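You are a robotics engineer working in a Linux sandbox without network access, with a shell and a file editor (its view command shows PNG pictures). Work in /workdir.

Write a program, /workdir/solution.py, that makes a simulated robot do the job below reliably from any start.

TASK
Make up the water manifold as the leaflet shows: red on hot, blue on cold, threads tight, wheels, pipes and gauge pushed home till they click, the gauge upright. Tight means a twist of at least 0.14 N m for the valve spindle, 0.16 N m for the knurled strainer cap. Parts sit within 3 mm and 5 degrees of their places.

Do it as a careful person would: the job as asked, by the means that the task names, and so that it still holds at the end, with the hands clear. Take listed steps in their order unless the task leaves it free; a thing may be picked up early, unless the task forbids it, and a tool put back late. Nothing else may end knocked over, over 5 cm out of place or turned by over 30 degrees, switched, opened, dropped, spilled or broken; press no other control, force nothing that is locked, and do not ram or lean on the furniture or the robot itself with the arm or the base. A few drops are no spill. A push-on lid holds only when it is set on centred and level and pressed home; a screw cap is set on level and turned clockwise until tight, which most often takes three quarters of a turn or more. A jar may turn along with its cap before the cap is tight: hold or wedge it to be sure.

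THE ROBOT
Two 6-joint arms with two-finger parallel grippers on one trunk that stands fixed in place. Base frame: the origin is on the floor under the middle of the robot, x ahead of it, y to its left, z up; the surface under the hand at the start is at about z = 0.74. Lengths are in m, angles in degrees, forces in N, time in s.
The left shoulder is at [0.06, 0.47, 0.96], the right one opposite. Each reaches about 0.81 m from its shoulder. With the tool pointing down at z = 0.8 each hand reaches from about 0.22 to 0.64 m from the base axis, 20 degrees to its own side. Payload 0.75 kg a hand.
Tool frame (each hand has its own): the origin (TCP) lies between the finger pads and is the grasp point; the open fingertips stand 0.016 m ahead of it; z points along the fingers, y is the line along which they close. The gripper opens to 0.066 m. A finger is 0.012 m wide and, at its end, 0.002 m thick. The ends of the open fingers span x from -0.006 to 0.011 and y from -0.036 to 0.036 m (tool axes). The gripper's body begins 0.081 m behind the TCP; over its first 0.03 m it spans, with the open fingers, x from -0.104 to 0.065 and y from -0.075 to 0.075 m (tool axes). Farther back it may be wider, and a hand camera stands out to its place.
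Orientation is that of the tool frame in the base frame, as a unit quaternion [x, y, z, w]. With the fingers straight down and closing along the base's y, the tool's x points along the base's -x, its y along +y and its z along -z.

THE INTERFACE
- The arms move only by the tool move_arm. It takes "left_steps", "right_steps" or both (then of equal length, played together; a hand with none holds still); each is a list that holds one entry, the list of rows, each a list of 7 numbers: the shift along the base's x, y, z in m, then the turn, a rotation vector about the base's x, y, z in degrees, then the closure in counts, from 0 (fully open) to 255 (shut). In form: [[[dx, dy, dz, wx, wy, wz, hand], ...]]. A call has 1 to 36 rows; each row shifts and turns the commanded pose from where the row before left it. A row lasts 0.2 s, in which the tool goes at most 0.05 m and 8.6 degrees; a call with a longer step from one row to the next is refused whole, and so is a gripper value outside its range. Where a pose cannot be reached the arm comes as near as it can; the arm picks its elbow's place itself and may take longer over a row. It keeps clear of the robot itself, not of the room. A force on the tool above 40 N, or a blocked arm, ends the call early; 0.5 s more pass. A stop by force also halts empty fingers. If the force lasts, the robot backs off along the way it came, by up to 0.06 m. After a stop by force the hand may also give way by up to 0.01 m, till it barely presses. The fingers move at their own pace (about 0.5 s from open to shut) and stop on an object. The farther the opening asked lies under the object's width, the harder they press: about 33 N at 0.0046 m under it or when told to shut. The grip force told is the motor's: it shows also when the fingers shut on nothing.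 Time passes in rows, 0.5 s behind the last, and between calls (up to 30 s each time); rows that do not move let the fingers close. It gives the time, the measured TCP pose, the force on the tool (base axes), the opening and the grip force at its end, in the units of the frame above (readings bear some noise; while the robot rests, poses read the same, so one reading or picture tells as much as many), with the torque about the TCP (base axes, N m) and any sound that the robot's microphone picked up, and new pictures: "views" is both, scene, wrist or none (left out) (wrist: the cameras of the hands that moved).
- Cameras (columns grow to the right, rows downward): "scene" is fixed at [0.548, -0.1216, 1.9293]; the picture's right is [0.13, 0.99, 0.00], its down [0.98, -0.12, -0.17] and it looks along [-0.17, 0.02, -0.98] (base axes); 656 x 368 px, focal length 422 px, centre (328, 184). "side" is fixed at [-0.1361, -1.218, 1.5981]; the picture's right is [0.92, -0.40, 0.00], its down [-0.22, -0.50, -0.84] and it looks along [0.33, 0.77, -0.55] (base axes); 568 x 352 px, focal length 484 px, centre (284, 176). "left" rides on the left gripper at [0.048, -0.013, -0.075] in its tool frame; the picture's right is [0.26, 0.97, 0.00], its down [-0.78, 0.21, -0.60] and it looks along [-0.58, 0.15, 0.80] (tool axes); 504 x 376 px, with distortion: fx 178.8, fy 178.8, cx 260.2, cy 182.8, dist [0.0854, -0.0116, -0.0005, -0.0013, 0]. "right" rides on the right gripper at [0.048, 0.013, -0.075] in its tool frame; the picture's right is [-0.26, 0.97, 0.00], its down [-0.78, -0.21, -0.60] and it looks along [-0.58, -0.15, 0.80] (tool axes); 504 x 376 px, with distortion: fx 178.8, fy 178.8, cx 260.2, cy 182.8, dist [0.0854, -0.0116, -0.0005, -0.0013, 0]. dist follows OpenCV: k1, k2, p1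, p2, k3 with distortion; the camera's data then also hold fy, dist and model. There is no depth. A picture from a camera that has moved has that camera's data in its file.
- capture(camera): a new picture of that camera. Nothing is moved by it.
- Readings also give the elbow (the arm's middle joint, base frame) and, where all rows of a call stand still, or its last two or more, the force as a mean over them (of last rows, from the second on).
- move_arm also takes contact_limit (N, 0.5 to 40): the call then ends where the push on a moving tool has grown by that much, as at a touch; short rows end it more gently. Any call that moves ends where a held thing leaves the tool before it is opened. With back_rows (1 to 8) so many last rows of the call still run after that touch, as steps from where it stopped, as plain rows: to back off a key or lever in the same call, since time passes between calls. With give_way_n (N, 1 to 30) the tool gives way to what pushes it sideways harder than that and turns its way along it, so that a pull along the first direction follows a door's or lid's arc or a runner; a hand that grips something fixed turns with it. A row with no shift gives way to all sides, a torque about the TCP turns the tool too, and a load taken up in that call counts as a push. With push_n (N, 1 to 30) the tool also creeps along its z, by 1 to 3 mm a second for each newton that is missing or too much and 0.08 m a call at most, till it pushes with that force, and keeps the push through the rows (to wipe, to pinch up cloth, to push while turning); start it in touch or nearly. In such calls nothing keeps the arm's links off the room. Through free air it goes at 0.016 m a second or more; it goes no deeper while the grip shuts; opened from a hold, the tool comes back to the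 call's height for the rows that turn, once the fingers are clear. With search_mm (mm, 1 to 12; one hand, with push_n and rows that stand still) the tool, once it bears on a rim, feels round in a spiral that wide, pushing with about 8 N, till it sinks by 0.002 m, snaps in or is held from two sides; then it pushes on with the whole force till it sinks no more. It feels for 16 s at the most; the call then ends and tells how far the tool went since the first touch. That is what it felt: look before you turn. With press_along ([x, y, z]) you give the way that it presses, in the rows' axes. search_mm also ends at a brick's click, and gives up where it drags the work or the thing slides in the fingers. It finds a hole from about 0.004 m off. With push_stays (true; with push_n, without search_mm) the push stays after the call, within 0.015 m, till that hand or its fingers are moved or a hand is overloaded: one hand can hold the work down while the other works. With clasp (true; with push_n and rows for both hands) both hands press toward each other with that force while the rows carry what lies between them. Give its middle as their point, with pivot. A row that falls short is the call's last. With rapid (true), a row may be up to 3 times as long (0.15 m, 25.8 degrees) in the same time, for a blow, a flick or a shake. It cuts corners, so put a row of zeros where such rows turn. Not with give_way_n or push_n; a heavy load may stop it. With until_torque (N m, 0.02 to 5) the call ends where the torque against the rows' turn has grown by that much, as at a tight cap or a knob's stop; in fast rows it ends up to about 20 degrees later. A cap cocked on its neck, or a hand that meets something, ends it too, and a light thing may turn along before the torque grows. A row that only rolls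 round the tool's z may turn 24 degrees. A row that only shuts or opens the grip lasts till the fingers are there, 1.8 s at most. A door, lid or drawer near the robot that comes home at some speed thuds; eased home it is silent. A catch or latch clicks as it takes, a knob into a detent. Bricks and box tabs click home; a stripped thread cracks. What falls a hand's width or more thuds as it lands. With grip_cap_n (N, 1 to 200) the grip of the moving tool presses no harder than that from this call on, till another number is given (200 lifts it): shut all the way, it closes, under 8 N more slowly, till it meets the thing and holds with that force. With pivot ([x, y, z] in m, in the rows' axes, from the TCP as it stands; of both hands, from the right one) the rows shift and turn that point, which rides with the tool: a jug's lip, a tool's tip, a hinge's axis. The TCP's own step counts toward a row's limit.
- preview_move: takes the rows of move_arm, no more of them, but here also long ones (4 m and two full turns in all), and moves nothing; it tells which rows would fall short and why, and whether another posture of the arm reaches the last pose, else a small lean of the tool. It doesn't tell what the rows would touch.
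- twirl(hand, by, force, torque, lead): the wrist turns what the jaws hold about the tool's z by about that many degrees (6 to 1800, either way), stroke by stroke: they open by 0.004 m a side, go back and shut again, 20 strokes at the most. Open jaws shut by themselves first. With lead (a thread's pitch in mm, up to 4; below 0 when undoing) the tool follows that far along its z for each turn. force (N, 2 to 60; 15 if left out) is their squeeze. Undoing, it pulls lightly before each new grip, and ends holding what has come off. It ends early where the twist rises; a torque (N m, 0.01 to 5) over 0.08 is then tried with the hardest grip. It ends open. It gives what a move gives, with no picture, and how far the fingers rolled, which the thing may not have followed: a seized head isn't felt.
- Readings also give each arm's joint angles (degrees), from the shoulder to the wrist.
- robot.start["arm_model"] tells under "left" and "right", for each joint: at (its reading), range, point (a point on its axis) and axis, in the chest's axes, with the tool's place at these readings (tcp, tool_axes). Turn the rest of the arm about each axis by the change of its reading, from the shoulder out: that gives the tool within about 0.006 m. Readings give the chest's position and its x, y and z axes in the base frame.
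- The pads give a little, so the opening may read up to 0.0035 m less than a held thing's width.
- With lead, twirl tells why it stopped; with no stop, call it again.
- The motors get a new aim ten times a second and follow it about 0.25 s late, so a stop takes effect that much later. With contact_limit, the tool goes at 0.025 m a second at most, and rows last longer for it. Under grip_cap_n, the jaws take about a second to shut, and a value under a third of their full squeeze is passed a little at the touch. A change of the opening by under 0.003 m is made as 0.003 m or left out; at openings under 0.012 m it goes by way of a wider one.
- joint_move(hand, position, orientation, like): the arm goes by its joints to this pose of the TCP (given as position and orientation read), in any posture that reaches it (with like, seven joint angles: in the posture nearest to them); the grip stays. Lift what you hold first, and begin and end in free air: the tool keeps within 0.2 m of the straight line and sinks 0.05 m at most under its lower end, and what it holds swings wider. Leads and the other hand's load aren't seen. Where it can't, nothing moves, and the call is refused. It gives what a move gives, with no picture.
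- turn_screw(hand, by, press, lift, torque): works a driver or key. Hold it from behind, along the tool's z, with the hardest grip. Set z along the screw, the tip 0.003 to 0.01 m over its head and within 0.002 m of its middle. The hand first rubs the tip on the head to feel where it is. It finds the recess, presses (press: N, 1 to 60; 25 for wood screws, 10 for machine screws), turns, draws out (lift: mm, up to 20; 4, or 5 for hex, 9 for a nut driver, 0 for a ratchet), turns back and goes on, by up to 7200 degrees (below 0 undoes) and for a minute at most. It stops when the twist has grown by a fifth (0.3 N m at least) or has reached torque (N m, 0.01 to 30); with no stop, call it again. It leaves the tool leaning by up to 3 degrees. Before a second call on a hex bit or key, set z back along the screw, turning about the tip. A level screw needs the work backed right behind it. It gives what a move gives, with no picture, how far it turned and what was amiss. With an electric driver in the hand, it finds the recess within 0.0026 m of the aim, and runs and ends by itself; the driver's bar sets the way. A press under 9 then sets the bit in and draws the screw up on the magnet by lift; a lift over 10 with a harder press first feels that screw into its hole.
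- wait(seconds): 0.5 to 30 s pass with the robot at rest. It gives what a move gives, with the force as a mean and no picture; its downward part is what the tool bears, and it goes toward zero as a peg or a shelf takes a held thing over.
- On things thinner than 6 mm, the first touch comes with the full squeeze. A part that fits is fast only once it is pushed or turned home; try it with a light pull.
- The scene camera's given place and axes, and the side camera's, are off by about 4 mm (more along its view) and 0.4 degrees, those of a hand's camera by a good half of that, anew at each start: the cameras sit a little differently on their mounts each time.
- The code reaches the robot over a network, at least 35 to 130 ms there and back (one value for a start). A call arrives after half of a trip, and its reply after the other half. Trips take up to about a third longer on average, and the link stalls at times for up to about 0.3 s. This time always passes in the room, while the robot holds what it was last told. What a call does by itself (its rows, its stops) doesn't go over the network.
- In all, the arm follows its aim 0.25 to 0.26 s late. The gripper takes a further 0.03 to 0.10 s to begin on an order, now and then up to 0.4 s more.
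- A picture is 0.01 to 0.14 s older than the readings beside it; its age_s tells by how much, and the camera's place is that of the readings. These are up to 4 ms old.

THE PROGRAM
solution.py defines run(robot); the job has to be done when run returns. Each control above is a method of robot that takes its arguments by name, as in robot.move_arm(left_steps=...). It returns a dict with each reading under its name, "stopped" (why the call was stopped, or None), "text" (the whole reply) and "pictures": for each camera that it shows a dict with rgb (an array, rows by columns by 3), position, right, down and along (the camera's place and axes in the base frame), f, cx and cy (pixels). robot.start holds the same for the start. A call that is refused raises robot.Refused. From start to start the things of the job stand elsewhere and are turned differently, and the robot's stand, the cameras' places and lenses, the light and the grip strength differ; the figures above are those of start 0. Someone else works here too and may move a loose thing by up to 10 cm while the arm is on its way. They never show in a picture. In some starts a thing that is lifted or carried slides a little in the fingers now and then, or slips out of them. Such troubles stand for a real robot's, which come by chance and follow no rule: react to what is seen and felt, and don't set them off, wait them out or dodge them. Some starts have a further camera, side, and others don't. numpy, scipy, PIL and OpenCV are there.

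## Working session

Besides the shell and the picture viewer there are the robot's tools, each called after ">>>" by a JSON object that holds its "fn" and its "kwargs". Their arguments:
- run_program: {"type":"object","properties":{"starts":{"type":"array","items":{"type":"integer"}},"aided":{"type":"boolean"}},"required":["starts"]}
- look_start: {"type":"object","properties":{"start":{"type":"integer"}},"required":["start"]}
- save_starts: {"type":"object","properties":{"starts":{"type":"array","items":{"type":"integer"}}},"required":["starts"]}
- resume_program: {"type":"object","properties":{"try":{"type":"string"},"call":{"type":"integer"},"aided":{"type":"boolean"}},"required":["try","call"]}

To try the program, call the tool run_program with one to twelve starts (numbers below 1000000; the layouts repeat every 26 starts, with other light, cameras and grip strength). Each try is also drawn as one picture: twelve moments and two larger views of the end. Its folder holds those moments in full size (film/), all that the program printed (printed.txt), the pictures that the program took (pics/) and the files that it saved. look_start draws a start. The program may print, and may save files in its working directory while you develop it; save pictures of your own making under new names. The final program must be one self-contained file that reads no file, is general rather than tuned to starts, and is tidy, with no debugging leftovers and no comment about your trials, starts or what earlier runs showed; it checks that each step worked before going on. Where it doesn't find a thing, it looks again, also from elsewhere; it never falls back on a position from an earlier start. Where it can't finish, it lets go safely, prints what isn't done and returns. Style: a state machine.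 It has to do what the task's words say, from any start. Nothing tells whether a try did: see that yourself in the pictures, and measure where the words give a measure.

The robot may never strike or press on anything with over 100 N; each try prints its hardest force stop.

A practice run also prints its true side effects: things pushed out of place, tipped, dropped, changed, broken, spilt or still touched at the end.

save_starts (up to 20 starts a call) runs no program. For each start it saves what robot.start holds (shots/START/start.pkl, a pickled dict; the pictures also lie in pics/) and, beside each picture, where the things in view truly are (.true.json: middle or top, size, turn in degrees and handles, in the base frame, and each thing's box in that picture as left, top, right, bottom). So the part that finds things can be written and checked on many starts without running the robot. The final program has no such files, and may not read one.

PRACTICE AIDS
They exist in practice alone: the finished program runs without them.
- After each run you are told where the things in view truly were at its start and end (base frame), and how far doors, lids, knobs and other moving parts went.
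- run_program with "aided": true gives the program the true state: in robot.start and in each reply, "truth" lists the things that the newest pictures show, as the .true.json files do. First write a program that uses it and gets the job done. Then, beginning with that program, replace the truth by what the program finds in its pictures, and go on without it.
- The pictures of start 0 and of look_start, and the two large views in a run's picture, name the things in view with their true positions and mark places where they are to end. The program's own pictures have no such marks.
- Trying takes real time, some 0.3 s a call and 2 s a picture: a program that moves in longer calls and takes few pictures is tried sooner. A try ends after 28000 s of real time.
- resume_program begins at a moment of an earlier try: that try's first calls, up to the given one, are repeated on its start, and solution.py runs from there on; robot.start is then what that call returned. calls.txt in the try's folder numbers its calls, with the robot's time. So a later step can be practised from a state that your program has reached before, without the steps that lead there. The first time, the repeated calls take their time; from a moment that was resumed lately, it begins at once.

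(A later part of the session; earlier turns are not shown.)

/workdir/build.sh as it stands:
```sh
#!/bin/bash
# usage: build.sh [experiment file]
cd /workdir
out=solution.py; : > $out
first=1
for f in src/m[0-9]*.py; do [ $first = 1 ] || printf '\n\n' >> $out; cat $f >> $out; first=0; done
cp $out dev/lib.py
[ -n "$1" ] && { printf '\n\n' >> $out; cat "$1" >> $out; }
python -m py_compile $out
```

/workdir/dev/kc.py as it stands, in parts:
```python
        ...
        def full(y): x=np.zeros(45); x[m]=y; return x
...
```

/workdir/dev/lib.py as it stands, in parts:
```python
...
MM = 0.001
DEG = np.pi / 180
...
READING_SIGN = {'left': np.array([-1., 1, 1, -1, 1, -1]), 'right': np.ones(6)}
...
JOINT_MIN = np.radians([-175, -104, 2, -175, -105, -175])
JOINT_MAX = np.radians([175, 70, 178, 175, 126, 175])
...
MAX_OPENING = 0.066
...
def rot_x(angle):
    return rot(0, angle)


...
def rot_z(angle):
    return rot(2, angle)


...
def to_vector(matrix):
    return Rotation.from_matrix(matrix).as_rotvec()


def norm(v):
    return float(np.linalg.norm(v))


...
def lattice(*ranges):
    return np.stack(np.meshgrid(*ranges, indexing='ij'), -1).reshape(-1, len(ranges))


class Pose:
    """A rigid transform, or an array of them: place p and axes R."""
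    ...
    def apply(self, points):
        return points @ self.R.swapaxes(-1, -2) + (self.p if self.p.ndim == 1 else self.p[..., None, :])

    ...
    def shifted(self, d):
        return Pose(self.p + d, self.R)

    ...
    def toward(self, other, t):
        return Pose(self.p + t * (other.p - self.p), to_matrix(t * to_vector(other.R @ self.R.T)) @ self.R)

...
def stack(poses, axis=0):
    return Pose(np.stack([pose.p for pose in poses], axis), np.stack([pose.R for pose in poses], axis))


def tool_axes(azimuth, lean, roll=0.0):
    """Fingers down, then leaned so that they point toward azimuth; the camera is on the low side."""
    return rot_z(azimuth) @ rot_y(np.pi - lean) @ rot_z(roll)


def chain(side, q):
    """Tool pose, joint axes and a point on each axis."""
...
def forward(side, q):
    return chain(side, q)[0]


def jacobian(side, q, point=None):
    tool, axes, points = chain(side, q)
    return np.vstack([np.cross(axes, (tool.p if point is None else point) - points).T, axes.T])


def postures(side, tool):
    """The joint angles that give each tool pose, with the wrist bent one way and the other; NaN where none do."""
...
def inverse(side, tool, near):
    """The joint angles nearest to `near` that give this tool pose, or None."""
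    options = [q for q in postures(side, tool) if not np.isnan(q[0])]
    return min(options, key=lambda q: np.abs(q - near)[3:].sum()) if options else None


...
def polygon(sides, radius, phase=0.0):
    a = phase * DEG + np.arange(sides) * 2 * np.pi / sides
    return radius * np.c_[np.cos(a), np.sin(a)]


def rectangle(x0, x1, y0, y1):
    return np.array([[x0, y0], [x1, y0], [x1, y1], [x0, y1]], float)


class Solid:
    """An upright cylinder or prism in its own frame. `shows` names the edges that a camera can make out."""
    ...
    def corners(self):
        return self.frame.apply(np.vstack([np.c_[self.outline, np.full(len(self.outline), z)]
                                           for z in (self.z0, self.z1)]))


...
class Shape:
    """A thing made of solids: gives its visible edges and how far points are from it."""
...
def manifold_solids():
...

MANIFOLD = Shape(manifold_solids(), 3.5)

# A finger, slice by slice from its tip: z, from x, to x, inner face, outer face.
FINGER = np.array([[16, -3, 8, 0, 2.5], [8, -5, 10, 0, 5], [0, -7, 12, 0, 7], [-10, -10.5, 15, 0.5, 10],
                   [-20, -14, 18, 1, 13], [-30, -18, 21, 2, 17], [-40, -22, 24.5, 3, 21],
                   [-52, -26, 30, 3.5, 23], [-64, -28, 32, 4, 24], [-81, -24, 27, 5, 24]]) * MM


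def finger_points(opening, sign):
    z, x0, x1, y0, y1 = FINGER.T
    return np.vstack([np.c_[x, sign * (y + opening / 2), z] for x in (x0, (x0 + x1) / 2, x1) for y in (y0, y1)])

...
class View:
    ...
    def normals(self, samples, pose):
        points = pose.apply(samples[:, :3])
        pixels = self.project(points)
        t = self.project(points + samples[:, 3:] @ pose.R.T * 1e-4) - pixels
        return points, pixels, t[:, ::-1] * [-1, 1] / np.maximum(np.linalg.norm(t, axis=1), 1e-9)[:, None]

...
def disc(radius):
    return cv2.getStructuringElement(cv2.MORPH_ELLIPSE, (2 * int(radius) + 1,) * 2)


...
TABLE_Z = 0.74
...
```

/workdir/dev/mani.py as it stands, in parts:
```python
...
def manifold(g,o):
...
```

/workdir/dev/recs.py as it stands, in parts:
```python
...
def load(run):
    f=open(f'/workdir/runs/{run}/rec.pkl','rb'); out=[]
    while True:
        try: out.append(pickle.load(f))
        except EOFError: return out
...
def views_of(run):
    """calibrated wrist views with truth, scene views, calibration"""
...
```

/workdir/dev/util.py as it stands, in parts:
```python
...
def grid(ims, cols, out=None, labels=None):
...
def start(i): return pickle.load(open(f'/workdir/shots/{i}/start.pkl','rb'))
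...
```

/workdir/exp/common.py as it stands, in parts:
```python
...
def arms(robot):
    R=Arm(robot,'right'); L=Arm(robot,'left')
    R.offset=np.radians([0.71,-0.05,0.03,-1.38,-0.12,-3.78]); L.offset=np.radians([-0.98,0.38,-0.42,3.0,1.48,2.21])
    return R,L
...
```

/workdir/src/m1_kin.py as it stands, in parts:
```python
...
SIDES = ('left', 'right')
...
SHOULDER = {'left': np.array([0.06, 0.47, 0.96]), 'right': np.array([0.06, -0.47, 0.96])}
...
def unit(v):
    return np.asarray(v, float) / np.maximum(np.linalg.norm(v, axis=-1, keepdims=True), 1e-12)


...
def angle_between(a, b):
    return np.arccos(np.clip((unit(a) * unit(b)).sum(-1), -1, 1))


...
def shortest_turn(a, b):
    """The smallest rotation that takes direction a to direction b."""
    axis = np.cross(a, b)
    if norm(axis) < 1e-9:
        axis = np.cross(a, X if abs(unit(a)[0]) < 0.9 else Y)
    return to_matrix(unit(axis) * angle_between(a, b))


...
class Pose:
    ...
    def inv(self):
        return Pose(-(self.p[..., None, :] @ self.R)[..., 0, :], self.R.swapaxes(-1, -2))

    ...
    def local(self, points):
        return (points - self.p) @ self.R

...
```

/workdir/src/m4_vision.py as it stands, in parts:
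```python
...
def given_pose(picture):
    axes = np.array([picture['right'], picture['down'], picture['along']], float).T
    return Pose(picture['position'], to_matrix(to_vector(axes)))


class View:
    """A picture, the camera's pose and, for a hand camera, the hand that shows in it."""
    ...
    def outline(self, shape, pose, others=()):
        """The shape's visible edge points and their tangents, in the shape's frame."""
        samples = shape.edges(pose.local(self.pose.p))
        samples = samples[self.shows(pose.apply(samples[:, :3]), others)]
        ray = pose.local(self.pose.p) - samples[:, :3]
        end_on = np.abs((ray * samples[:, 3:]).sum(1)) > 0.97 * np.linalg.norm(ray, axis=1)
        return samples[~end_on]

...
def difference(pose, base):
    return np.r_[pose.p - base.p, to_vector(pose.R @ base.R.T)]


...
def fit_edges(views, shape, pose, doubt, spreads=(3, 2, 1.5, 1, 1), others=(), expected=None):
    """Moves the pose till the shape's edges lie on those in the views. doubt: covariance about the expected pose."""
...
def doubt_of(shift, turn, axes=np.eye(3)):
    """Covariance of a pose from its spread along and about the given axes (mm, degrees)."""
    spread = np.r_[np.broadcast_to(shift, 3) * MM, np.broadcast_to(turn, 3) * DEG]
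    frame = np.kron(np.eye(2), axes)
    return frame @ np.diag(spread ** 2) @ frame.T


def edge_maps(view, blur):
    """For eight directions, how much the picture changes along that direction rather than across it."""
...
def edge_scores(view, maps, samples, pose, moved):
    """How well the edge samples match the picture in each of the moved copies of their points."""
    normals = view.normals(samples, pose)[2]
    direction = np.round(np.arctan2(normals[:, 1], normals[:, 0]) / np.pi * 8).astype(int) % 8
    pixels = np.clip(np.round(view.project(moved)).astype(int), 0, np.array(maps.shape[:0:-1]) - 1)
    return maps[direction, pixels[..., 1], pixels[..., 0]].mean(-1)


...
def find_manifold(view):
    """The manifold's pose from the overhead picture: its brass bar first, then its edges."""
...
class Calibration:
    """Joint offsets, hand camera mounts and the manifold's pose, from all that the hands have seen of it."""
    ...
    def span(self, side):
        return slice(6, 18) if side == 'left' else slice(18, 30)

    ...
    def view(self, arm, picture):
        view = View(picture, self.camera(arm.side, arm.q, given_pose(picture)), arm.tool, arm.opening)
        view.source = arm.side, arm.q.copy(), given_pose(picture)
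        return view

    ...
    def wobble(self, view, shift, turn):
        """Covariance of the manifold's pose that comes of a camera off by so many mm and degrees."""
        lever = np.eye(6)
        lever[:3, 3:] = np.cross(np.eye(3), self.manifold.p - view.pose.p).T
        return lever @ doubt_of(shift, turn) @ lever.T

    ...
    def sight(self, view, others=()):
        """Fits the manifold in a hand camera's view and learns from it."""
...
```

```bash
cd /workdir/dev; python - <<'E'
from recs import *
vs,sc,cal=views_of('012_start4')
R=load('012_start4'); print(R[0][2]['pictures'].keys())
s=start(0); ims=[Image.fromarray(s['pictures']['side']['rgb']).resize((1136,704),Image.LANCZOS), Image.fromarray(sc[1].rgb).resize((1312,736),Image.LANCZOS)]
grid(ims,1).save('../v/a.png')
E
```

```text
dict_keys(['scene', 'right', 'left', 'side'])
```

View /workdir/v/a.png

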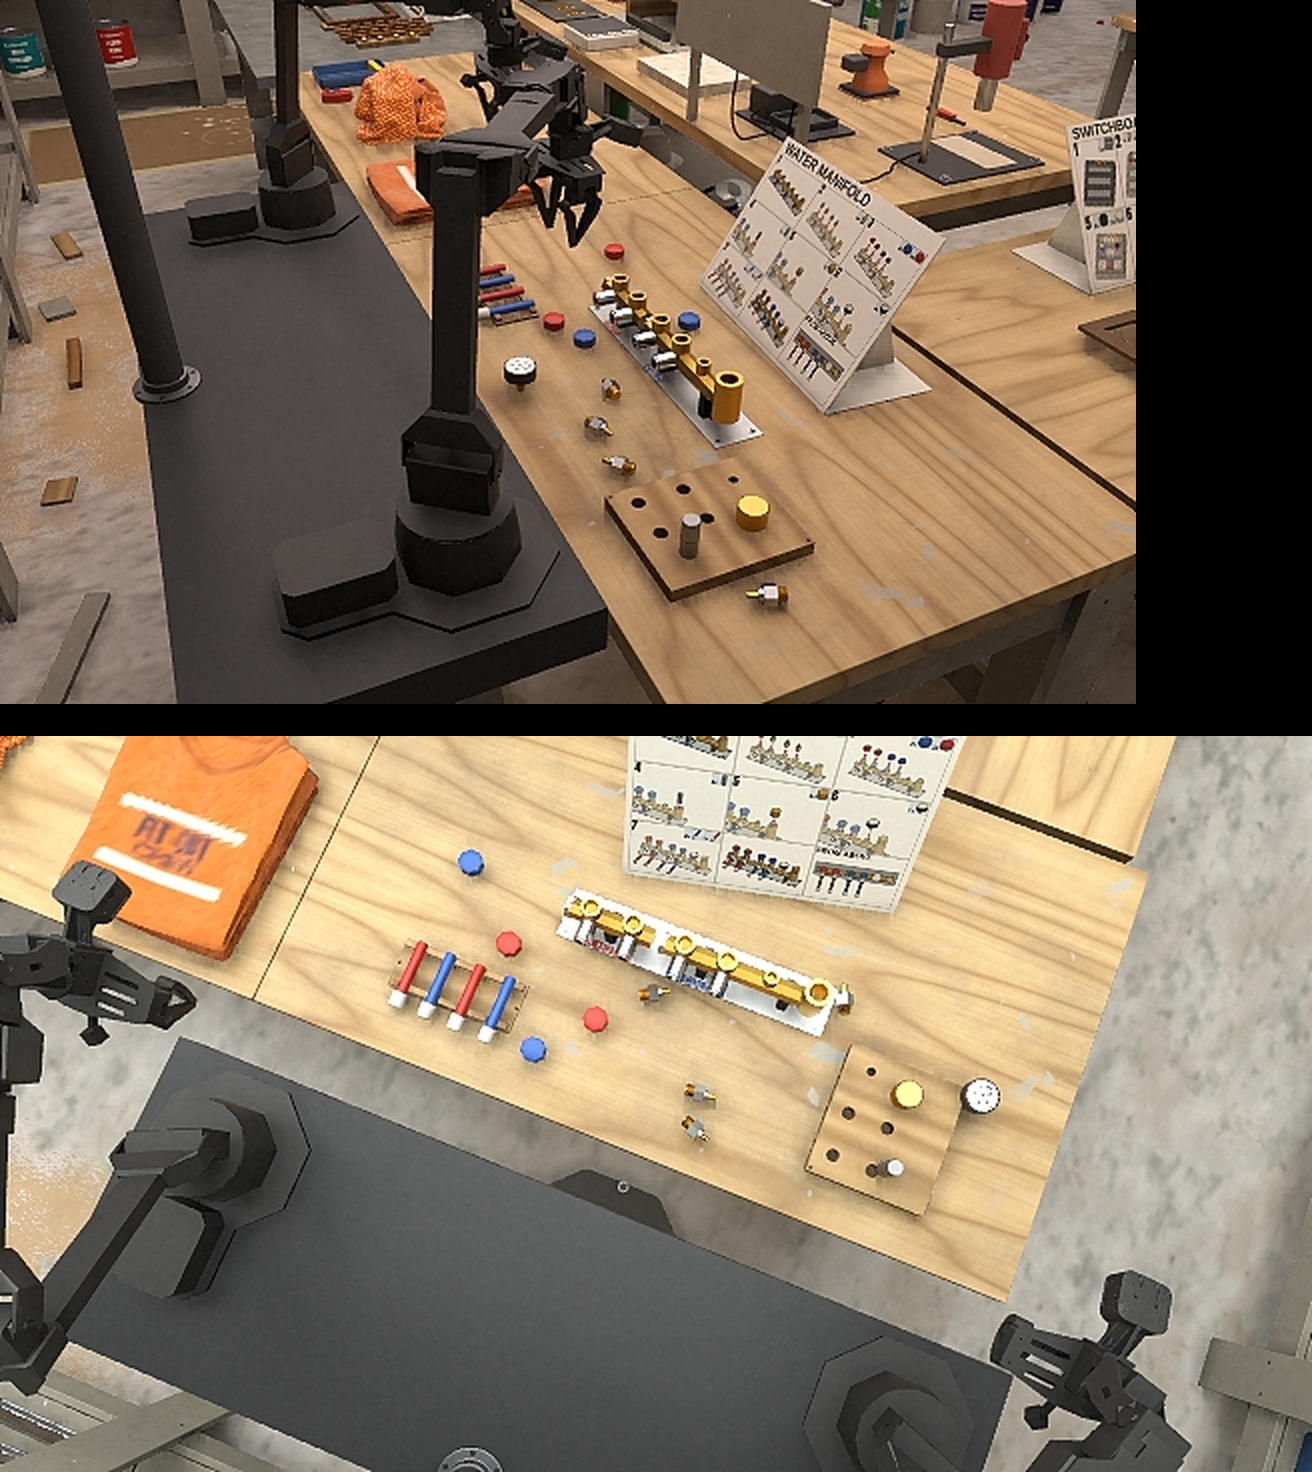

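```bash
cd /workdir; python - <<'E'
s=open('src/m3_shape.py').read()
s=s.replace('''MANIFOLD = Shape(manifold_solids(), 3.5)
''','''MANIFOLD = Shape(manifold_solids(), 3.5)

# A part's origin is the middle of the end that goes in first; its z points back out of the hole.
SPINDLE = Shape([Solid(0.8, 12, 8.9, shows='foot side'), Solid(12, 27, polygon(6, 13.8, 30)),
                 Solid(27, 32, 7.7, shows='side top'), Solid(32, 45.6, 3.4, shows='side top')], 1.5)
WHEEL = Shape([Solid(5, 19.3, polygon(8, 18.85, 22.5), shows='foot top'), Solid(0, 22, 7, shows='')], 1.5)
STRAINER = Shape([Solid(0, 53.5, 11.5, shows='foot side', rings=[(10.45, 55)]), Solid(53, 55, 9, shows='')], 1.5)
CAP = Shape([Solid(0, 24, 19.7, shows='foot side', rings=[(18.1, 26)]), Solid(24, 26, 17, shows='')])
GAUGE = Shape([Solid(26.4, 45, 24.85, rings=[(22.35, 45.1)]), Solid(0, 26.4, 6.8, shows='')])
PIPE = Shape([Solid(0, 77.5, 7.5, shows='foot side'), Solid(77.5, 106, 10.5)], 2.5)
''')
s+='''

def box_points(x0, x1, y0, y1, z0, z1, step=11):
    points = lattice(*(np.linspace(a, b, int((b - a) / step) + 2) for a, b in ((x0, x1), (y0, y1), (z0, z1))))
    return points[((points == [x0, y0, z0]) | (points == [x1, y1, z1])).any(1)] * MM


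def finger_skin():
    rings = []
    for z in np.r_[16, 12, 8, 4, 0, np.arange(-6, -82, -7.5)] * MM:
        x0, x1, y0, y1 = (np.interp(-z, -FINGER[:, 0], column) for column in FINGER.T[1:])
        rings.append(lattice(np.linspace(x0, x1, int((x1 - x0) / (7 * MM)) + 2), [y0, y1], [z]))
        rings.append(lattice([x0, x1], [(y0 + y1) / 2], [z]))
    return np.vstack(rings)


FINGER_SKIN = finger_skin()
HAND_SKIN = np.vstack([box_points(-25, 25, -75, 75, -120, -81), box_points(-104, -25, -21, 21, -125, -75),
                       box_points(25, 62, -28, 28, -100, -65), box_points(-35, 35, -35, 35, -235, -120, 24)])


def hand_points(opening):
    """Points all over the hand, in the tool frame, and the room that each of them needs."""
    finger = FINGER_SKIN + Y * opening / 2
    need = np.interp(-finger[:, 2], [-4 * MM, 40 * MM], [0.5 * MM, 3.5 * MM])
    return np.vstack([finger, finger * [1, -1, 1], HAND_SKIN]), np.r_[need, need, np.full(len(HAND_SKIN), 5 * MM)]
'''
open('src/m3_shape.py','w').write(s)
E
cat > src/m2_arm.py <<'E'
# ---------------------------------------------------------------- arm control

STIFFNESS = np.array([180., 185, 360, 40, 110, 30])
ROW_SHIFT = 0.048
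ROW_TURN = 8.4 * DEG
MAX_ROWS = 36


class Trouble(Exception):
    """A step did not go as planned; the state machine decides how to go on."""


class Arm:
    """One arm. Its soft joints sag and stick, so each is aimed past its goal by what it is known to trail."""

    def __init__(self, robot, side):
        self.robot, self.side = robot, side
        self.offset = np.zeros(6)
        self.trail = np.zeros((2, 6))
        self.way = np.zeros(6)
        self.closure = 0
        self.command = None
        self.read(robot.start)

    def read(self, reply):
        """Blends the coarse joint readings with the finer reading of the tool's pose."""
        side = self.side
        q = np.radians(np.delete(np.array(reply[side + '_joint angles'], float), 2)) * READING_SIGN[side]
        tool = forward(side, q)
        turn = Rotation.from_quat(reply[side + '_orientation']).as_matrix() @ tool.R.T
        weight = np.repeat([1 / (0.05 * MM), 1 / (0.04 * DEG)], 3)
        rows = np.vstack([jacobian(side, q) * weight[:, None], np.eye(6) / (0.03 * DEG)])
        miss = np.r_[np.r_[reply[side + '_position'] - tool.p, to_vector(turn)] * weight, np.zeros(6)]
        self.q = q + np.linalg.lstsq(rows, miss, rcond=None)[0]
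        self.opening = reply[side + '_opening']
        self.force = np.array(reply.get(side + '_mean force', reply[side + '_ft_force']), float)
        self.torque = np.array(reply[side + '_ft_torque'], float)
        self.reply = reply

    @property
    def tool(self):
        return forward(self.side, self.q + self.offset)

    def solve(self, tool, near=None):
        q = inverse(self.side, tool, self.q if near is None else near)
        return None if q is None else q - self.offset

    def aim(self, q, way):
        """The command that brings the joints to q when each comes from the given side (-1 to 1)."""
        upper, fore = np.sin(q[1] + 0.2), np.sin(q[1] + q[2])
        tool, axes, _ = chain(self.side, q)
        hand = axes @ np.cross(tool.axis, -Z)
        sag = np.array([0, 1.0 * upper + 0.72 * fore + 0.08 * hand[1], 0.33 * fore + 0.19 * hand[2],
                        0.2 * hand[3], 0.25 * hand[4], 0])
        friction = np.array([0.13, 0.6 * upper + 0.85 * fore + 0.15 * hand[1], 0.4, 0.13, 0.25, 0.17])
        learned = self.trail[0] * (1 - way) / 2 + self.trail[1] * (1 + way) / 2
        return q + (friction * way - sag) * DEG + learned

    def learn(self, goal, gain):
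        miss = np.clip(goal - self.q, -0.6 * DEG, 0.6 * DEG) * gain * np.abs(self.way)
        self.trail[0] += miss * np.where(self.way < 0, 1, 0.3)
        self.trail[1] += miss * np.where(self.way > 0, 1, 0.3)
        self.trail = np.clip(self.trail, -1.2 * DEG, 1.2 * DEG)

    def swing(self, q, splits=3):
        """Goes by the joints through free air, in halves if need be; this also makes the command known again."""
        self.way = np.where(np.abs(q - self.q) > 0.5 * DEG, np.sign(q - self.q), 0)
        command = np.clip(self.aim(q, self.way), JOINT_MIN, JOINT_MAX)
        tool = forward(self.side, command)
        like = np.insert(np.degrees(command * READING_SIGN[self.side]), 2, 0)
        try:
            self.read(self.robot.joint_move(hand=self.side, position=tool.p.tolist(), like=like.tolist(),
                                            orientation=Rotation.from_matrix(tool.R).as_quat().tolist()))
        except self.robot.Refused as why:
            if not splits:
                raise Trouble(f'the {self.side} arm cannot swing there ({why})')
            self.swing((self.q + q) / 2, splits - 1)
            return self.swing(q, splits - 1)
        self.command = command
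        self.check_stop()

    def check_stop(self):
        if self.reply['stopped'] or 'out of reach' in self.reply['text']:
            self.command = None
            raise Trouble(f"the {self.side} arm {self.reply['stopped'] or 'fell short'}")

    def play(self, commands, closures=None, **options):
        """Sends joint commands, one a row, as the tool steps that move_arm takes."""
        if self.command is None:
            self.command = self.q.copy()
        closures = closures or [self.closure] * len(commands)
        rows, last = [], forward(self.side, self.command)
        for command, closure in zip(commands, closures):
            tool = forward(self.side, command)
            shift, turn = tool.p - last.p, to_vector(tool.R @ last.R.T)
            n = max(1, int(np.ceil(max(norm(shift) / ROW_SHIFT, norm(turn) / ROW_TURN))))
            rows += [(np.r_[shift, np.degrees(turn)] / n).tolist() + [int(closure)]] * n
            last = tool
        self.closure = closures[-1]
        self.command = commands[-1]
        for i in range(0, len(rows), MAX_ROWS):
            self.read(self.robot.move_arm(**{self.side + '_steps': [rows[i:i + MAX_ROWS]]}, **options))
            self.check_stop()

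    def joints_along(self, path):
        qs = [self.q]
        for tool in path:
            qs.append(self.solve(tool, qs[-1]))
            if qs[-1] is None or np.abs(qs[-1] - qs[-2]).max() > 50 * DEG:
                raise Trouble(f'a pose is out of the reach of the {self.side} arm')
        return qs[1:]

    def commands_along(self, qs):
        commands, turning = [], self.q.copy()
        for q in qs:
            moved = np.abs(q - turning) > 0.04 * DEG
            self.way = np.where(moved, np.sign(q - turning), self.way if commands else 0)
            turning = np.where(moved, q, turning)
            commands.append(self.aim(q, self.way))
        return commands

    def follow(self, path, gain=0.5, **options):
        qs = self.joints_along(path)
        self.play(self.commands_along(qs), **options)
        self.learn(qs[-1], gain)

    def line(self, goal, step=0.02, start=None):
        """Poses on the straight way to the goal; the last steps are shorter, to arrive gently."""
        start = start or self.tool
        size = max(norm(goal.p - start.p) / step, norm(to_vector(goal.R @ start.R.T)) / (7 * DEG))
        n = max(1, int(np.ceil(size)))
        ts = np.arange(1, n + 1) / n
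        if size > 0.5:
            ts = np.r_[ts[:-1], 1 - 0.25 / n, 1]
        return [start.toward(goal, t) for t in ts]

    def go(self, goal, step=0.02, **options):
        self.follow(self.line(goal, step), **options)

    def miss(self, goal):
        tool = self.tool
        return norm(goal.p - tool.p), norm(to_vector(goal.R @ tool.R.T))

    def settle(self, goal, within=0.6 * MM, tries=4):
        for _ in range(tries):
            shift, turn = self.miss(goal)
            if shift < within and turn < 1 * DEG:
                return
            self.follow([goal], gain=0.9)

    def grip(self, opening, **options):
        closure = int(round(255 * (1 - np.clip(opening / MAX_OPENING, 0, 1))))
        self.play([self.command if self.command is not None else self.q], [closure], **options)
E
cat > src/m5_plan.py <<'E'
# ---------------------------------------------------------------- planning

PAD = np.array([2.5, 0, 8]) * MM
STAND = Shape([Solid(0, 830, rectangle(-200, 205, -620, 620))] + [Solid(0, 1000, 75, (60, y, 0)) for y in (-470, 470)],
              500)


class Terrain:
    """The height of whatever stands on the bench, grown by several margins to tell clearances quickly."""

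    CELL, LOW, SIZE = 2 * MM, np.array([0.0, -0.9]), np.array([500, 900])
    MARGINS = np.array([0, 2, 4, 8, 14, 24], np.float32) * MM

    def __init__(self, things):
        top = np.full(self.SIZE, TABLE_Z, np.float32)
        for shape, pose in things:
            for solid, planes in zip(shape.solids, shape.planes):
                self.add(top, pose.apply(solid.corners()), planes[:, :3] @ pose.R.T, planes[:, 3], pose.p)
        self.levels = np.stack([cv2.dilate(top, disc(round(m / self.CELL))) for m in self.MARGINS], -1)

    def cells(self, points):
        return np.clip(np.round((points[..., :2] - self.LOW) / self.CELL).astype(int), 0, self.SIZE - 1)

    def add(self, top, corners, normals, offsets, origin):
        (i0, j0), (i1, j1) = self.cells(corners.min(0)), self.cells(corners.max(0)) + 1
        places = self.LOW + lattice(np.arange(i0, i1), np.arange(j0, j1)) * self.CELL
        slope = np.where(np.abs(normals[:, 2]) < 1e-6, 1e-6, normals[:, 2])
        z = (offsets + 0.4 * MM + normals @ origin - places @ normals[:, :2].T) / slope
        roof, floor = z[:, slope > 0].min(1), z[:, slope < 0].max(1)
        patch = top[i0:i1, j0:j1]
        np.maximum(patch, np.where(roof > floor, roof, 0).reshape(patch.shape), out=patch, casting='unsafe')

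    def clearance(self, points):
        cells = self.cells(points)
        above = points[..., 2:].astype(np.float32) - self.levels[cells[..., 0], cells[..., 1]]
        return np.minimum(above, self.MARGINS).max(-1)

    def slack(self, tools, opening):
        """How much more room than they need the fingertips have, and the rest of the hand."""
        points, need = hand_points(opening)
        spare = self.clearance(tools.apply(points)) - need
        tips = points[:, 2] > -8 * MM
        return spare[..., tips].min(-1), spare[..., ~tips].min(-1)


def strain(q):
    """The cost of a posture: a straight elbow or wrist and joints near their ends make the arm imprecise."""
    q = np.degrees(q)
    room = np.minimum(q - np.degrees(JOINT_MIN), np.degrees(JOINT_MAX) - q).min(-1)
    cost = sum(np.maximum(short, 0) ** 2 for short in (
        (58 - q[..., 2]) / 13, (26 - np.abs(q[..., 4])) / 7, (14 - room) / 4,
        (np.abs(q[..., 4]) - 85) / 10, (np.abs(q[..., 3]) - 100) / 50, (q[..., 2] - 150) / 8))
    bad = np.isnan(cost) | (q[..., 2] < 28) | (np.abs(q[..., 4]) < 9) | (room < 6)
    return np.where(bad, np.inf, cost)


def reach_cost(side, sweeps):
    """For each row of tool poses: the strain of going through them, and the posture to begin in."""
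    q = postures(side, sweeps)
    jump = np.abs(np.diff(q, axis=1)).max((1, 3), initial=0)
    cost = np.where(jump < 45 * DEG, strain(q).max(1), np.inf)
    best = np.arange(len(q)), cost.argmin(1)
    return cost[best], q[:, 0][best]


def room_cost(terrain, sweeps, opening):
    """For each row of tool poses: the cost of how near the hand comes to things."""
    cost = []
    for i in range(0, len(sweeps.p), 100):
        tips, rest = (spare.min(1) for spare in terrain.slack(sweeps[i:i + 100], opening))
        cost.append(np.where(np.minimum(tips, rest) > 0, 2 * np.exp(-tips / (2 * MM)) + 6 * np.exp(-rest / (5 * MM)),
                             np.inf))
    return np.concatenate(cost + [np.zeros(0)])


def sweep_cost(side, sweeps, terrain, opening, wanted=True):
    cost, q = reach_cost(side, sweeps)
    possible = np.isfinite(cost) & wanted
    cost[~possible] = np.inf
    cost[possible] += room_cost(terrain, sweeps[possible], opening)
    return cost, q


def route(side, start, goal, terrain, opening, load):
    """Stations from one posture to another between which the hand and its load (points) keep clear."""
    lift = np.radians([0, -7, 4, 0, 0, 0])
    points, need = hand_points(opening)
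    points, need = np.vstack([points[::2], load]), np.r_[need[::2], np.zeros(len(load))]

    def spare(q):
        return (terrain.clearance(forward(side, q).apply(points)) - need).min(-1)

    ends = spare(np.array([start, goal]))
    best = -np.inf, None
    for up, down in sorted(lattice(range(6), range(6)).tolist(), key=lambda k: sum(k) + 0.1 * abs(k[0] - k[1])):
        stations = [start + up * lift] * bool(up) + [goal + down * lift] * bool(down) + [goal]
        way = np.vstack([np.linspace(a, b, int(np.abs(b - a).max() / (2 * DEG)) + 3)
                         for a, b in zip([start] + stations, stations)])
        places = forward(side, way).p
        eased = [end - 3 * MM + 0.15 * np.linalg.norm(places - p, axis=1) for end, p in zip(ends, places[[0, -1]])]
        margin = (spare(way) - np.minimum(np.minimum(*eased), 18 * MM)).min()
        if margin >= 0:
            return stations
        best = max(best, (margin, stations), key=lambda b: b[0])
    if best[0] < -12 * MM:
        raise Trouble(f'no free way for the {side} arm')
    return best[1]
E
./build.sh; cd dev; cat > t6.py <<'E'
from recs import *
from dims import truth_pose
import time
E
cat > truthy.py <<'E'
from lib import *
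def truth_pose(t):
    c=np.array(t['centre']); y=t['yaw']*DEG; h=t['size'][2]
    R=rot_z(y)@rot_x(t['tilt']*DEG)
    return Pose(c-R[:,2]*h/2,R)
SH={'spindle':SPINDLE,'wheel':WHEEL,'mesh':STRAINER,'cap':CAP,'gauge':GAUGE,'pipe':PIPE}
def shape_of(t): return next((s for k,s in SH.items() if k in t['name']),None)
E
python - <<'E'
from recs import *
from truthy import *
import time
vs,sc,cal=views_of('012_start21')
things=[(STAND,Pose()),(MANIFOLD,cal.manifold)]+[(shape_of(t),truth_pose(t)) for t in sc[1].truth if shape_of(t)]
t=time.time(); T=Terrain(things); print(time.time()-t, len(hand_points(.03)[0]))
im=np.clip((T.levels[::-1,::-1,0]-0.73)*2200,0,255).astype(np.uint8); Image.fromarray(im).resize((1350,750)).save('../v/a.png')
c=lattice(np.arange(0,360,15),np.arange(0,60,10),[0,180])*DEG
A=tool_axes(*c.T); tools=Pose(np.array([.4,-.2,.752])-A@PAD,A); sw=stack([tools.shifted(Z*h) for h in (.06,.025,0)],1)
t=time.time(); cost,q=sweep_cost('right',sw,T,.045); print(time.time()-t,np.isfinite(cost).sum(),len(cost)); k=cost.argmin(); print(c[k]/DEG,cost[k],q[k]/DEG)
t=time.time(); print(np.degrees(route('right',q[k],np.radians([40,35,90,0,40,100]),T,.03,np.zeros((0,3)))),time.time()-t)
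E
```

```text
0.04898691177368164 1174
0.1203298568725586 162 288
[  0.   0. 180.] 0.4817711037886035 [  38.66   27.51   99.1    -0.     53.4  -141.34]
[[ 40.  35.  90.   0.  40. 100.]] 0.009607791900634766
```

View /workdir/v/a.png

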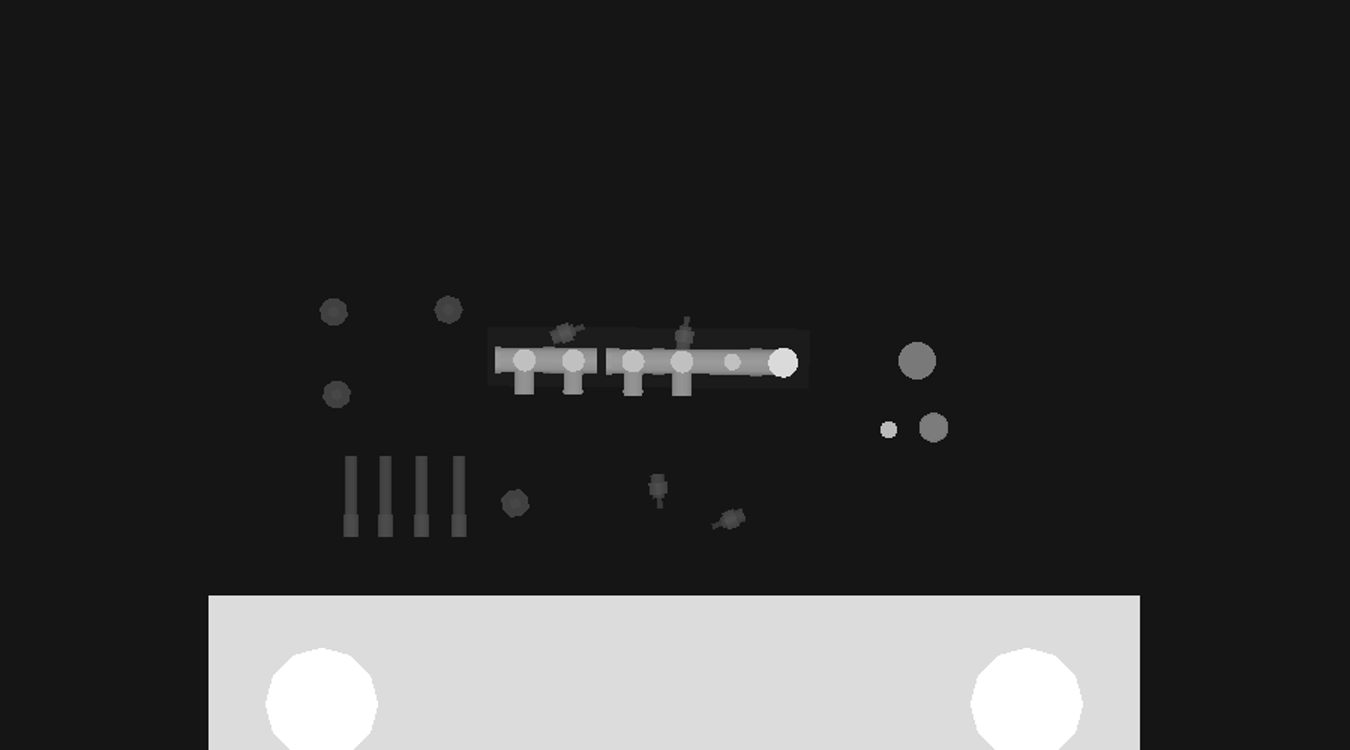

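```bash
cd /workdir; cat > exp/lab.py <<'E'
import pickle, time, sys, re
np.set_printoptions(precision=1,suppress=True,linewidth=200)
exec(open('/workdir/dev/truthy.py').read().replace('from lib import *',''))
class Recorder:
    def __init__(s,robot,n=0):
        s._r=robot; s.start=robot.start; s.Refused=robot.Refused; s._f=open('rec.pkl','wb'); s.n=n; pickle.dump(('start',{},robot.start),s._f); s.truth=robot.start.get('truth',[])
    def __getattr__(s,name):
        def call(**k):
            s.n+=1
            try: r=getattr(s._r,name)(**k)
            except s.Refused as e:
                pickle.dump((name,k,str(e)),s._f); print('  refused',name,str(e)[:150]); raise
            s.last=r; pickle.dump((name,k,r),s._f); s._f.flush()
            if r.get('truth'): s.truth=r['truth']
            return r
        return call
KNOWN=('t:','left_','right_','chest','left joints','right joints','stops so far')
def extra(r): return [l[:230] for l in r['text'].split('\n') if not l.startswith(KNOWN)]
def safe(f,*a,**k):
    try: return f(*a,**k)
    except Trouble as e: print('  trouble',e)
def park_q(side): return inverse(side,Pose(SHOULDER[side]*[0,1.1,0]+[0.22,0,1.03],tool_axes(0,10*DEG)),np.zeros(6))
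class Lab:
    def __init__(s,robot,state=None):
        if state:
            d=pickle.load(open(state,'rb')); s.__dict__.update(d); s.robot=Recorder(robot,d['n'])
            for a in s.arms.values(): a.robot=s.robot
            return
        s.robot=Recorder(robot); s.arms={k:Arm(s.robot,k) for k in SIDES}; s.things=[]; s.skip=None; s.load=np.zeros((0,3))
        for a in s.arms.values(): a.swing(park_q(a.side))
        r=s.robot.capture(camera='scene'); pic=r['pictures']['scene']; s.cal=Calibration(s.arms,find_manifold(View(pic,given_pose(pic)))); s.note(r)
    def note(s,r): s.things=[(t['name'],shape_of(t),truth_pose(t)) for t in r['truth'] if shape_of(t)]
    def save(s,name):
        s.robot.wait(seconds=0.5); d=dict(s.__dict__); d.pop('robot'); d['n']=s.robot.n
        for a in s.arms.values(): a.robot=None; a.reply=None
        pickle.dump(d,open(f'/workdir/dev/st_{name}.pkl','wb'))
        for a in s.arms.values(): a.robot=s.robot
        print('saved',name,'at call',s.robot.n)
    def terrain(s):
        return Terrain([(STAND,Pose()),(MANIFOLD,s.cal.manifold)]+[(sh,p) for k,(n,sh,p) in enumerate(s.things) if k!=s.skip])
    def transit(s,a,q):
        for st in route(a.side,a.q+a.offset,q,s.terrain(),a.opening,s.load): a.swing(st-a.offset)
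    def look(s,a):
        r=s.robot.capture(camera=a.side); v=s.cal.view(a,r['pictures'][a.side]); v.truth=r.get('truth',[]); return v
    def park(s,a): s.transit(a,park_q(a.side))
    def calibrate(s,a,n=7):
        c=lattice(np.arange(-330,1,55)*MM,np.radians(np.arange(-80,81,20)),np.radians([10,25,40,55]),np.radians([-120,-60,0,60,120,180]),[0.17,0.21])
        A=tool_axes(*c.T[1:4]); tgt=s.cal.manifold.apply(np.c_[0*c[:,0],c[:,0],0*c[:,0]+0.06])
        tools=Pose(tgt-(A@(np.array([0.048,0,-0.075])+c[:,4:]*unit([-0.3,0,1]))[...,None])[...,0],A)
        cost,q=reach_cost(a.side,tools[:,None]); ok=(cost<3)&(tools.p[:,2]>0.865)&(tools.p[:,0]<s.cal.manifold.p[0]+0.02)
        ok[ok]=np.isfinite(room_cost(s.terrain(),tools[ok][:,None].shifted(-Z*0.035),0.066))
        c,q,cost=c[ok],q[ok],cost[ok]; w=np.array([2,2,2,1,1.5,.5])
        k=np.argmin(np.abs(c[:,0]+0.165)*10+np.abs(c[:,3])-c[:,4]*10+cost+np.abs(q[:,3])); chosen=[k]
        for _ in range(n-1): chosen.append(np.argmax(np.linalg.norm((q[:,None]-q[chosen])*w,axis=2).min(1)-0.1*cost))
        last=chosen.pop(0); out=[]
        while True:
            s.transit(a,q[last]); old=s.cal.manifold; f=s.cal.sight(s.look(a)); P=np.array([0,c[last,0],.06])
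            out.append(None if f is None else (round(f.score,2),f.count,round(norm(f.pose.apply(P)-old.apply(P))*1000,1)))
            if not chosen: break
            last=min(chosen,key=lambda k:np.abs(q[k]-q[last]).max()); chosen.remove(last)
        print(a.side,out,np.degrees(a.offset),s.cal.x[s.cal.span(a.side)][6:9]*1000)
    def find(s,name,p): return min((k for k,t in enumerate(s.things) if name in t[0]),key=lambda k:norm(s.things[k][2].p-p))
    def true(s,name,p,cam='scene'):
        ts=[t for t in s.robot.capture(camera=cam)['truth'] if name in t['name']]
        if not ts: return None
        t=min(ts,key=lambda t:norm(np.array(t['centre'])-p)); return t['centre'],t['yaw'],t['tilt']
    def refit(s,v,shape,pose,r=8):
        maps=edge_maps(v,1.2); sm=v.outline(shape,pose); sh=lattice(np.arange(-r,r+.1,1),np.arange(-r,r+.1,1),[0])*MM
        P=pose.shifted(sh[edge_scores(v,maps,sm,pose,pose.apply(sm[:,:3])+sh[:,None]).argmax()])
        return fit_edges([v],shape,P,doubt_of([3,3,1],[.5,.5,4]),others=[(MANIFOLD,s.cal.manifold)])
    def plan(s,a,k,z,width,thetas,leans,seat,spins=np.arange(0,360,15),depth=0.012):
        """grasp in the part frame, posture at the pick, spin at the seat, posture there"""
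        s.skip=k; T=s.terrain(); part=s.things[k][2]
        c=lattice(np.radians(thetas),np.radians(leans),[0,np.pi]); A=tool_axes(*c.T); G=Pose(Z*z*MM-A@PAD,A); tools=part@G
        back=s.back(tools); c1,q1=sweep_cost(a.side,stack([tools.shifted(back*h) for h in (.06,.025,0)]+[tools.shifted(Z*.04)],1),T,width+0.018)
        best=(np.inf,)
        for i in np.argsort(c1)[:60]:
            if not np.isfinite(c1[i]): break
            at=seat@Pose(np.zeros(3),rot_z(np.radians(spins)))@G[i]
            c2,q2=sweep_cost(a.side,stack([at.shifted(seat.axis*h) for h in (.03,0,-depth)],1),T,width+0.008); j=c2.argmin()
            tot=c1[i]+2*c2[j]+s.taste(c[i])
            if tot<best[0]: best=(tot,G[i],q1[i],spins[j]*DEG,q2[j],c[i]/DEG,c1[i],c2[j])
        if len(best)>1: print('plan',best[5],'spin',best[3]/DEG,round(best[6],1),round(best[7],1),best[2]/DEG,best[4]/DEG); return best[1:5]
    def taste(s,c): return c[2]
    def back(s,tools):
        y=tools.R[...,1]; return unit(Z-y*y[...,2:])
    def pick(s,a,k,G,q,width):
        s.skip=None; name,shape,part=s.things[k]; a.grip(width+0.018); s.transit(a,q); s.skip=k
        for h in (.025,0):
            f=s.refit(s.look(a),shape,part,8 if h else 2); print(' seen',round(f.score,2),(f.pose.p-part.p)*1000); part=f.pose
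            tool=part@G; a.go(tool.shifted(s.back(tool)*h))
        a.settle(tool,1*MM,2); print(' miss',(a.tool.p-tool.p)*1000); a.grip(0); before=a.tool; print(' open',a.opening,a.reply[a.side+'_grasp_force'])
        s.held=before.inv()@part; s.shape=shape; s.load=s.held.apply(shape.corners); a.go(a.tool.shifted(Z*.04))
    def inhand(s,a,v,others=(),wide=True):
        P=a.tool@s.held; c=P.apply((s.shape.low+s.shape.high)/2)
        f=fit_edges([v],s.shape,P,doubt_of([2,2,2],[3,4,3],a.tool.R),(4,3,2,1.5,1,1) if wide else (2,1.5,1,1),others=others); d=difference(f.pose,P); s.held=a.tool.inv()@f.pose
        print(' inhand',round(f.score,2),f.count,d[:3]*1000,d[3:]/DEG); return f
    def aligned(s,a,seat,spin,wide=False):
        """tool pose that puts the held part on the seat's mouth"""
        v=s.look(a); f=s.inhand(a,v,[(MANIFOLD,s.cal.manifold)],wide)
        m=fit_edges([v],MANIFOLD,s.cal.manifold,s.cal.wobble(v,1,0.4),(4,3,2,1.5,1,1),[(s.shape,f.pose)]); S=m.pose@seat; s.M=m.pose
        print(' mani',round(m.score,2),m.count,(S.p-(s.cal.manifold@seat).p)*1000,'part in seat',S.local(f.pose.p)*1000,'tilt',round(angle_between(S.axis,f.pose.axis)/DEG,1)); s.view=v; s.fits=(f.pose,m.pose)
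        pickle.dump((v,s.shape,f.pose,m.pose),open(f'al{s.robot.n}.pkl','wb'))
        return Pose(S.p,shortest_turn(f.pose.axis,S.axis)@f.pose.R)@s.held.inv(),S
    def hover(s,a,seat,spin,q,hs=(.012,.004)):
        s.inhand(a,s.look(a)); s.load=s.held.apply(s.shape.corners)
        S=s.cal.manifold@seat; tool=S@Pose(Z*.03,rot_z(spin))@s.held.inv(); s.transit(a,inverse(a.side,tool,q))
        for h in hs:
            goal,S=s.aligned(a,seat,spin); a.go(goal.shifted(S.axis*h),step=0.008)
        return s.aligned(a,seat,spin)
def push_offset(a,force,point):
    return jacobian(a.side,a.q+a.offset,point)[:3].T@force/STIFFNESS
def say(a,tag,ref=None):
    r=a.reply or {}; print(tag,'p',(a.tool.p-(0 if ref is None else ref.p))*1000,'' if ref is None else to_vector(a.tool.R@ref.R.T)/DEG,'F',a.force,'Tz %.2f'%a.torque[2],'op %.1f'%(a.opening*1000),extra(r) if r else '')
E
cat > exp/e4.py <<'E'
exec(open('/workdir/exp/lab.py').read())
def run(robot):
    L=Lab(robot)
    for a in L.arms.values(): L.calibrate(a); L.park(a)
    print(L.cal.manifold.p*1000); L.save('cal0')
    a=L.arms['right']; seat=Pose(np.array([0,-210,78])*MM)
    ks=[k for k,t in enumerate(L.things) if 'spindle' in t[0]]
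    for k in ks:
        p=L.plan(a,k,20,0.0276,[0,180],np.arange(50,70,5),L.cal.manifold@seat,depth=0.004)
        if p: break
    G,q1,spin,q2=p; L.pick(a,k,G,q1,0.0276); L.goal,L.S=L.hover(a,seat,spin,q2); L.seat=seat
    print(L.true('spindle',L.S.p,'right'),L.S.p*1000); L.save('hov0')
E
./build.sh exp/e4.py
```

```text
(no output)
```

>>> {"fn": "run_program", "kwargs": {"starts": [0], "aided": true}}

```text
start 0: the program crashed; ended at 63 s after 38 calls; force stops 0; side effects: none; picture: runs/013_start0/film.png
truly, at the start (base frame, m): mesh strainer middle [0.333, -0.505, 0.787], turned -75.0 degrees; valve spindle middle [0.387, -0.593, 0.752], turned -112.0 degrees; red handwheel middle [0.399, 0.068, 0.751], turned 72.0 degrees; red pipe tail middle [0.337, 0.187, 0.754], turned -90.0 degrees; valve spindle middle [0.333, -0.313, 0.752], turned -141.0 degrees; red handwheel middle [0.605, 0.26, 0.751], turned -49.0 degrees; red pipe tail middle [0.337, 0.281, 0.754], turned -90.0 degrees; valve spindle middle [0.345, -0.228, 0.752], turned 23.0 degrees; blue handwheel middle [0.608, -0.023, 0.751], turned -150.0 degrees; blue pipe tail middle [0.337, 0.137, 0.754], turned -90.0 degrees; valve spindle middle [0.401, -0.144, 0.752], turned 178.0 degrees; blue handwheel middle [0.424, -0.002, 0.751], turned 32.0 degrees; blue pipe tail middle [0.337, 0.235, 0.754], turned -90.0 degrees; knurled strainer cap middle [0.433, -0.487, 0.773], turned -116.0 degrees; pressure gauge middle [0.281, -0.08, 0.763], turned 68.0 degrees
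truly, at the end (base frame, m): mesh strainer middle [0.333, -0.505, 0.787], turned -75.0 degrees; valve spindle middle [0.387, -0.593, 0.752], turned -112.0 degrees; red handwheel middle [0.399, 0.068, 0.751], turned 72.0 degrees; red pipe tail middle [0.337, 0.187, 0.754], turned -90.0 degrees; valve spindle middle [0.333, -0.313, 0.752], turned -141.0 degrees; red handwheel middle [0.605, 0.26, 0.751], turned -49.0 degrees; red pipe tail middle [0.337, 0.281, 0.754], turned -90.0 degrees; valve spindle middle [0.345, -0.228, 0.752], turned 23.0 degrees; blue handwheel middle [0.608, -0.023, 0.751], turned -150.0 degrees; blue pipe tail middle [0.337, 0.137, 0.754], turned -90.0 degrees; valve spindle middle [0.401, -0.144, 0.752], turned 178.0 degrees; blue handwheel middle [0.424, -0.002, 0.751], turned 32.0 degrees; blue pipe tail middle [0.337, 0.235, 0.754], turned -90.0 degrees; knurled strainer cap middle [0.433, -0.487, 0.773], turned -116.0 degrees; pressure gauge middle [0.281, -0.08, 0.763], turned 68.0 degrees; folded orange t-shirt middle [0.445, 0.688, 0.769], turned -89.0 degrees
left [(0.69, 883, 16.2), (0.66, 920, 4.2), (0.74, 631, 1.6), (0.7, 801, 3.2), (0.65, 913, 1.6), (0.74, 1158, 1.4), (0.78, 570, 0.4)] [-0.9  0.3 -0.3  3.1  1.3  2.1] [ 1.3  0.5 -3.1]
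right [(0.81, 744, 5.3), (0.76, 546, 4.5), (0.69, 625, 5.8), (0.7, 930, 2.1), (0.69, 1242, 2.9), (0.7, 602, 1.9), (0.78, 576, 0.6)] [ 1.2  0.2 -0.2 -1.6  0.1 -3.4] [-3.1  0.1  0.5]
[511.6  58.2 740.7]
Traceback (most recent call last):
  File "solution.py", line 918, in run
    print(L.cal.manifold.p*1000); L.save('cal0')
                                  ~~~~~~^^^^^^^^
  File "<string>", line 36, in save
_pickle.PicklingError: Can't pickle <class '<run_path>.Arm'>: import of module '<run_path>' failed
```

```bash
cd /workdir; mv exp/lab.py dev/lab.py; sed -i "s#^exec(open('/workdir/dev/truthy.py').*#from truthy import *#" dev/lab.py
cat > build.sh <<'E'
#!/bin/bash
# usage: build.sh [experiment file]   (with one, solution.py is the experiment and imports dev/lib.py)
cd /workdir
out=dev/lib.py; : > $out
first=1
for f in src/m[0-9]*.py; do [ $first = 1 ] || printf '\n\n' >> $out; cat $f >> $out; first=0; done
if [ -n "$1" ]; then { echo "import sys; sys.path.insert(0,'/workdir/dev')"; cat "$1"; } > solution.py; else cp $out solution.py; fi
python -m py_compile $out solution.py
E
sed -i "1s/.*/from lab import */" exp/e4.py; ./build.sh exp/e4.py
```

```text
(no output)
```

>>> {"fn": "run_program", "kwargs": {"starts": [0], "aided": true}}

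```text
start 0: the program crashed; ended at 0 s after 0 calls; force stops 0; side effects: none; picture: runs/014_start0/film.png
truly, at the start (base frame, m): mesh strainer middle [0.333, -0.505, 0.787], turned -75.0 degrees; valve spindle middle [0.387, -0.593, 0.752], turned -112.0 degrees; red handwheel middle [0.399, 0.068, 0.751], turned 72.0 degrees; red pipe tail middle [0.337, 0.187, 0.754], turned -90.0 degrees; valve spindle middle [0.333, -0.313, 0.752], turned -141.0 degrees; red handwheel middle [0.605, 0.26, 0.751], turned -49.0 degrees; red pipe tail middle [0.337, 0.281, 0.754], turned -90.0 degrees; valve spindle middle [0.345, -0.228, 0.752], turned 23.0 degrees; blue handwheel middle [0.608, -0.023, 0.751], turned -150.0 degrees; blue pipe tail middle [0.337, 0.137, 0.754], turned -90.0 degrees; valve spindle middle [0.401, -0.144, 0.752], turned 178.0 degrees; blue handwheel middle [0.424, -0.002, 0.751], turned 32.0 degrees; blue pipe tail middle [0.337, 0.235, 0.754], turned -90.0 degrees; knurled strainer cap middle [0.433, -0.487, 0.773], turned -116.0 degrees; pressure gauge middle [0.281, -0.08, 0.763], turned 68.0 degrees
truly, at the end (base frame, m): mesh strainer middle [0.333, -0.505, 0.787], turned -75.0 degrees; valve spindle middle [0.387, -0.593, 0.752], turned -112.0 degrees; red handwheel middle [0.399, 0.068, 0.751], turned 72.0 degrees; red pipe tail middle [0.337, 0.187, 0.754], turned -90.0 degrees; valve spindle middle [0.333, -0.313, 0.752], turned -141.0 degrees; red handwheel middle [0.605, 0.26, 0.751], turned -49.0 degrees; red pipe tail middle [0.337, 0.281, 0.754], turned -90.0 degrees; valve spindle middle [0.345, -0.228, 0.752], turned 23.0 degrees; blue handwheel middle [0.608, -0.023, 0.751], turned -150.0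 degrees; blue pipe tail middle [0.337, 0.137, 0.754], turned -90.0 degrees; valve spindle middle [0.401, -0.144, 0.752], turned 178.0 degrees; blue handwheel middle [0.424, -0.002, 0.751], turned 32.0 degrees; blue pipe tail middle [0.337, 0.235, 0.754], turned -90.0 degrees; knurled strainer cap middle [0.433, -0.487, 0.773], turned -116.0 degrees; pressure gauge middle [0.281, -0.08, 0.763], turned 68.0 degrees
Traceback (most recent call last):
  File "solution.py", line 2, in <module>
    from lab import *
  File "/workdir/dev/lab.py", line 2, in <module>
    np.set_printoptions(precision=1,suppress=True,linewidth=200)
    ^^
NameError: name 'np' is not defined
```

```bash
cd /workdir; sed -i '2{h;d};3{G}' dev/lab.py; head -4 dev/lab.py; python -c "
import runpy; runpy.run_path('solution.py')"
```

```text
import pickle, time, sys, re
from truthy import *
np.set_printoptions(precision=1,suppress=True,linewidth=200)
class Recorder:
```

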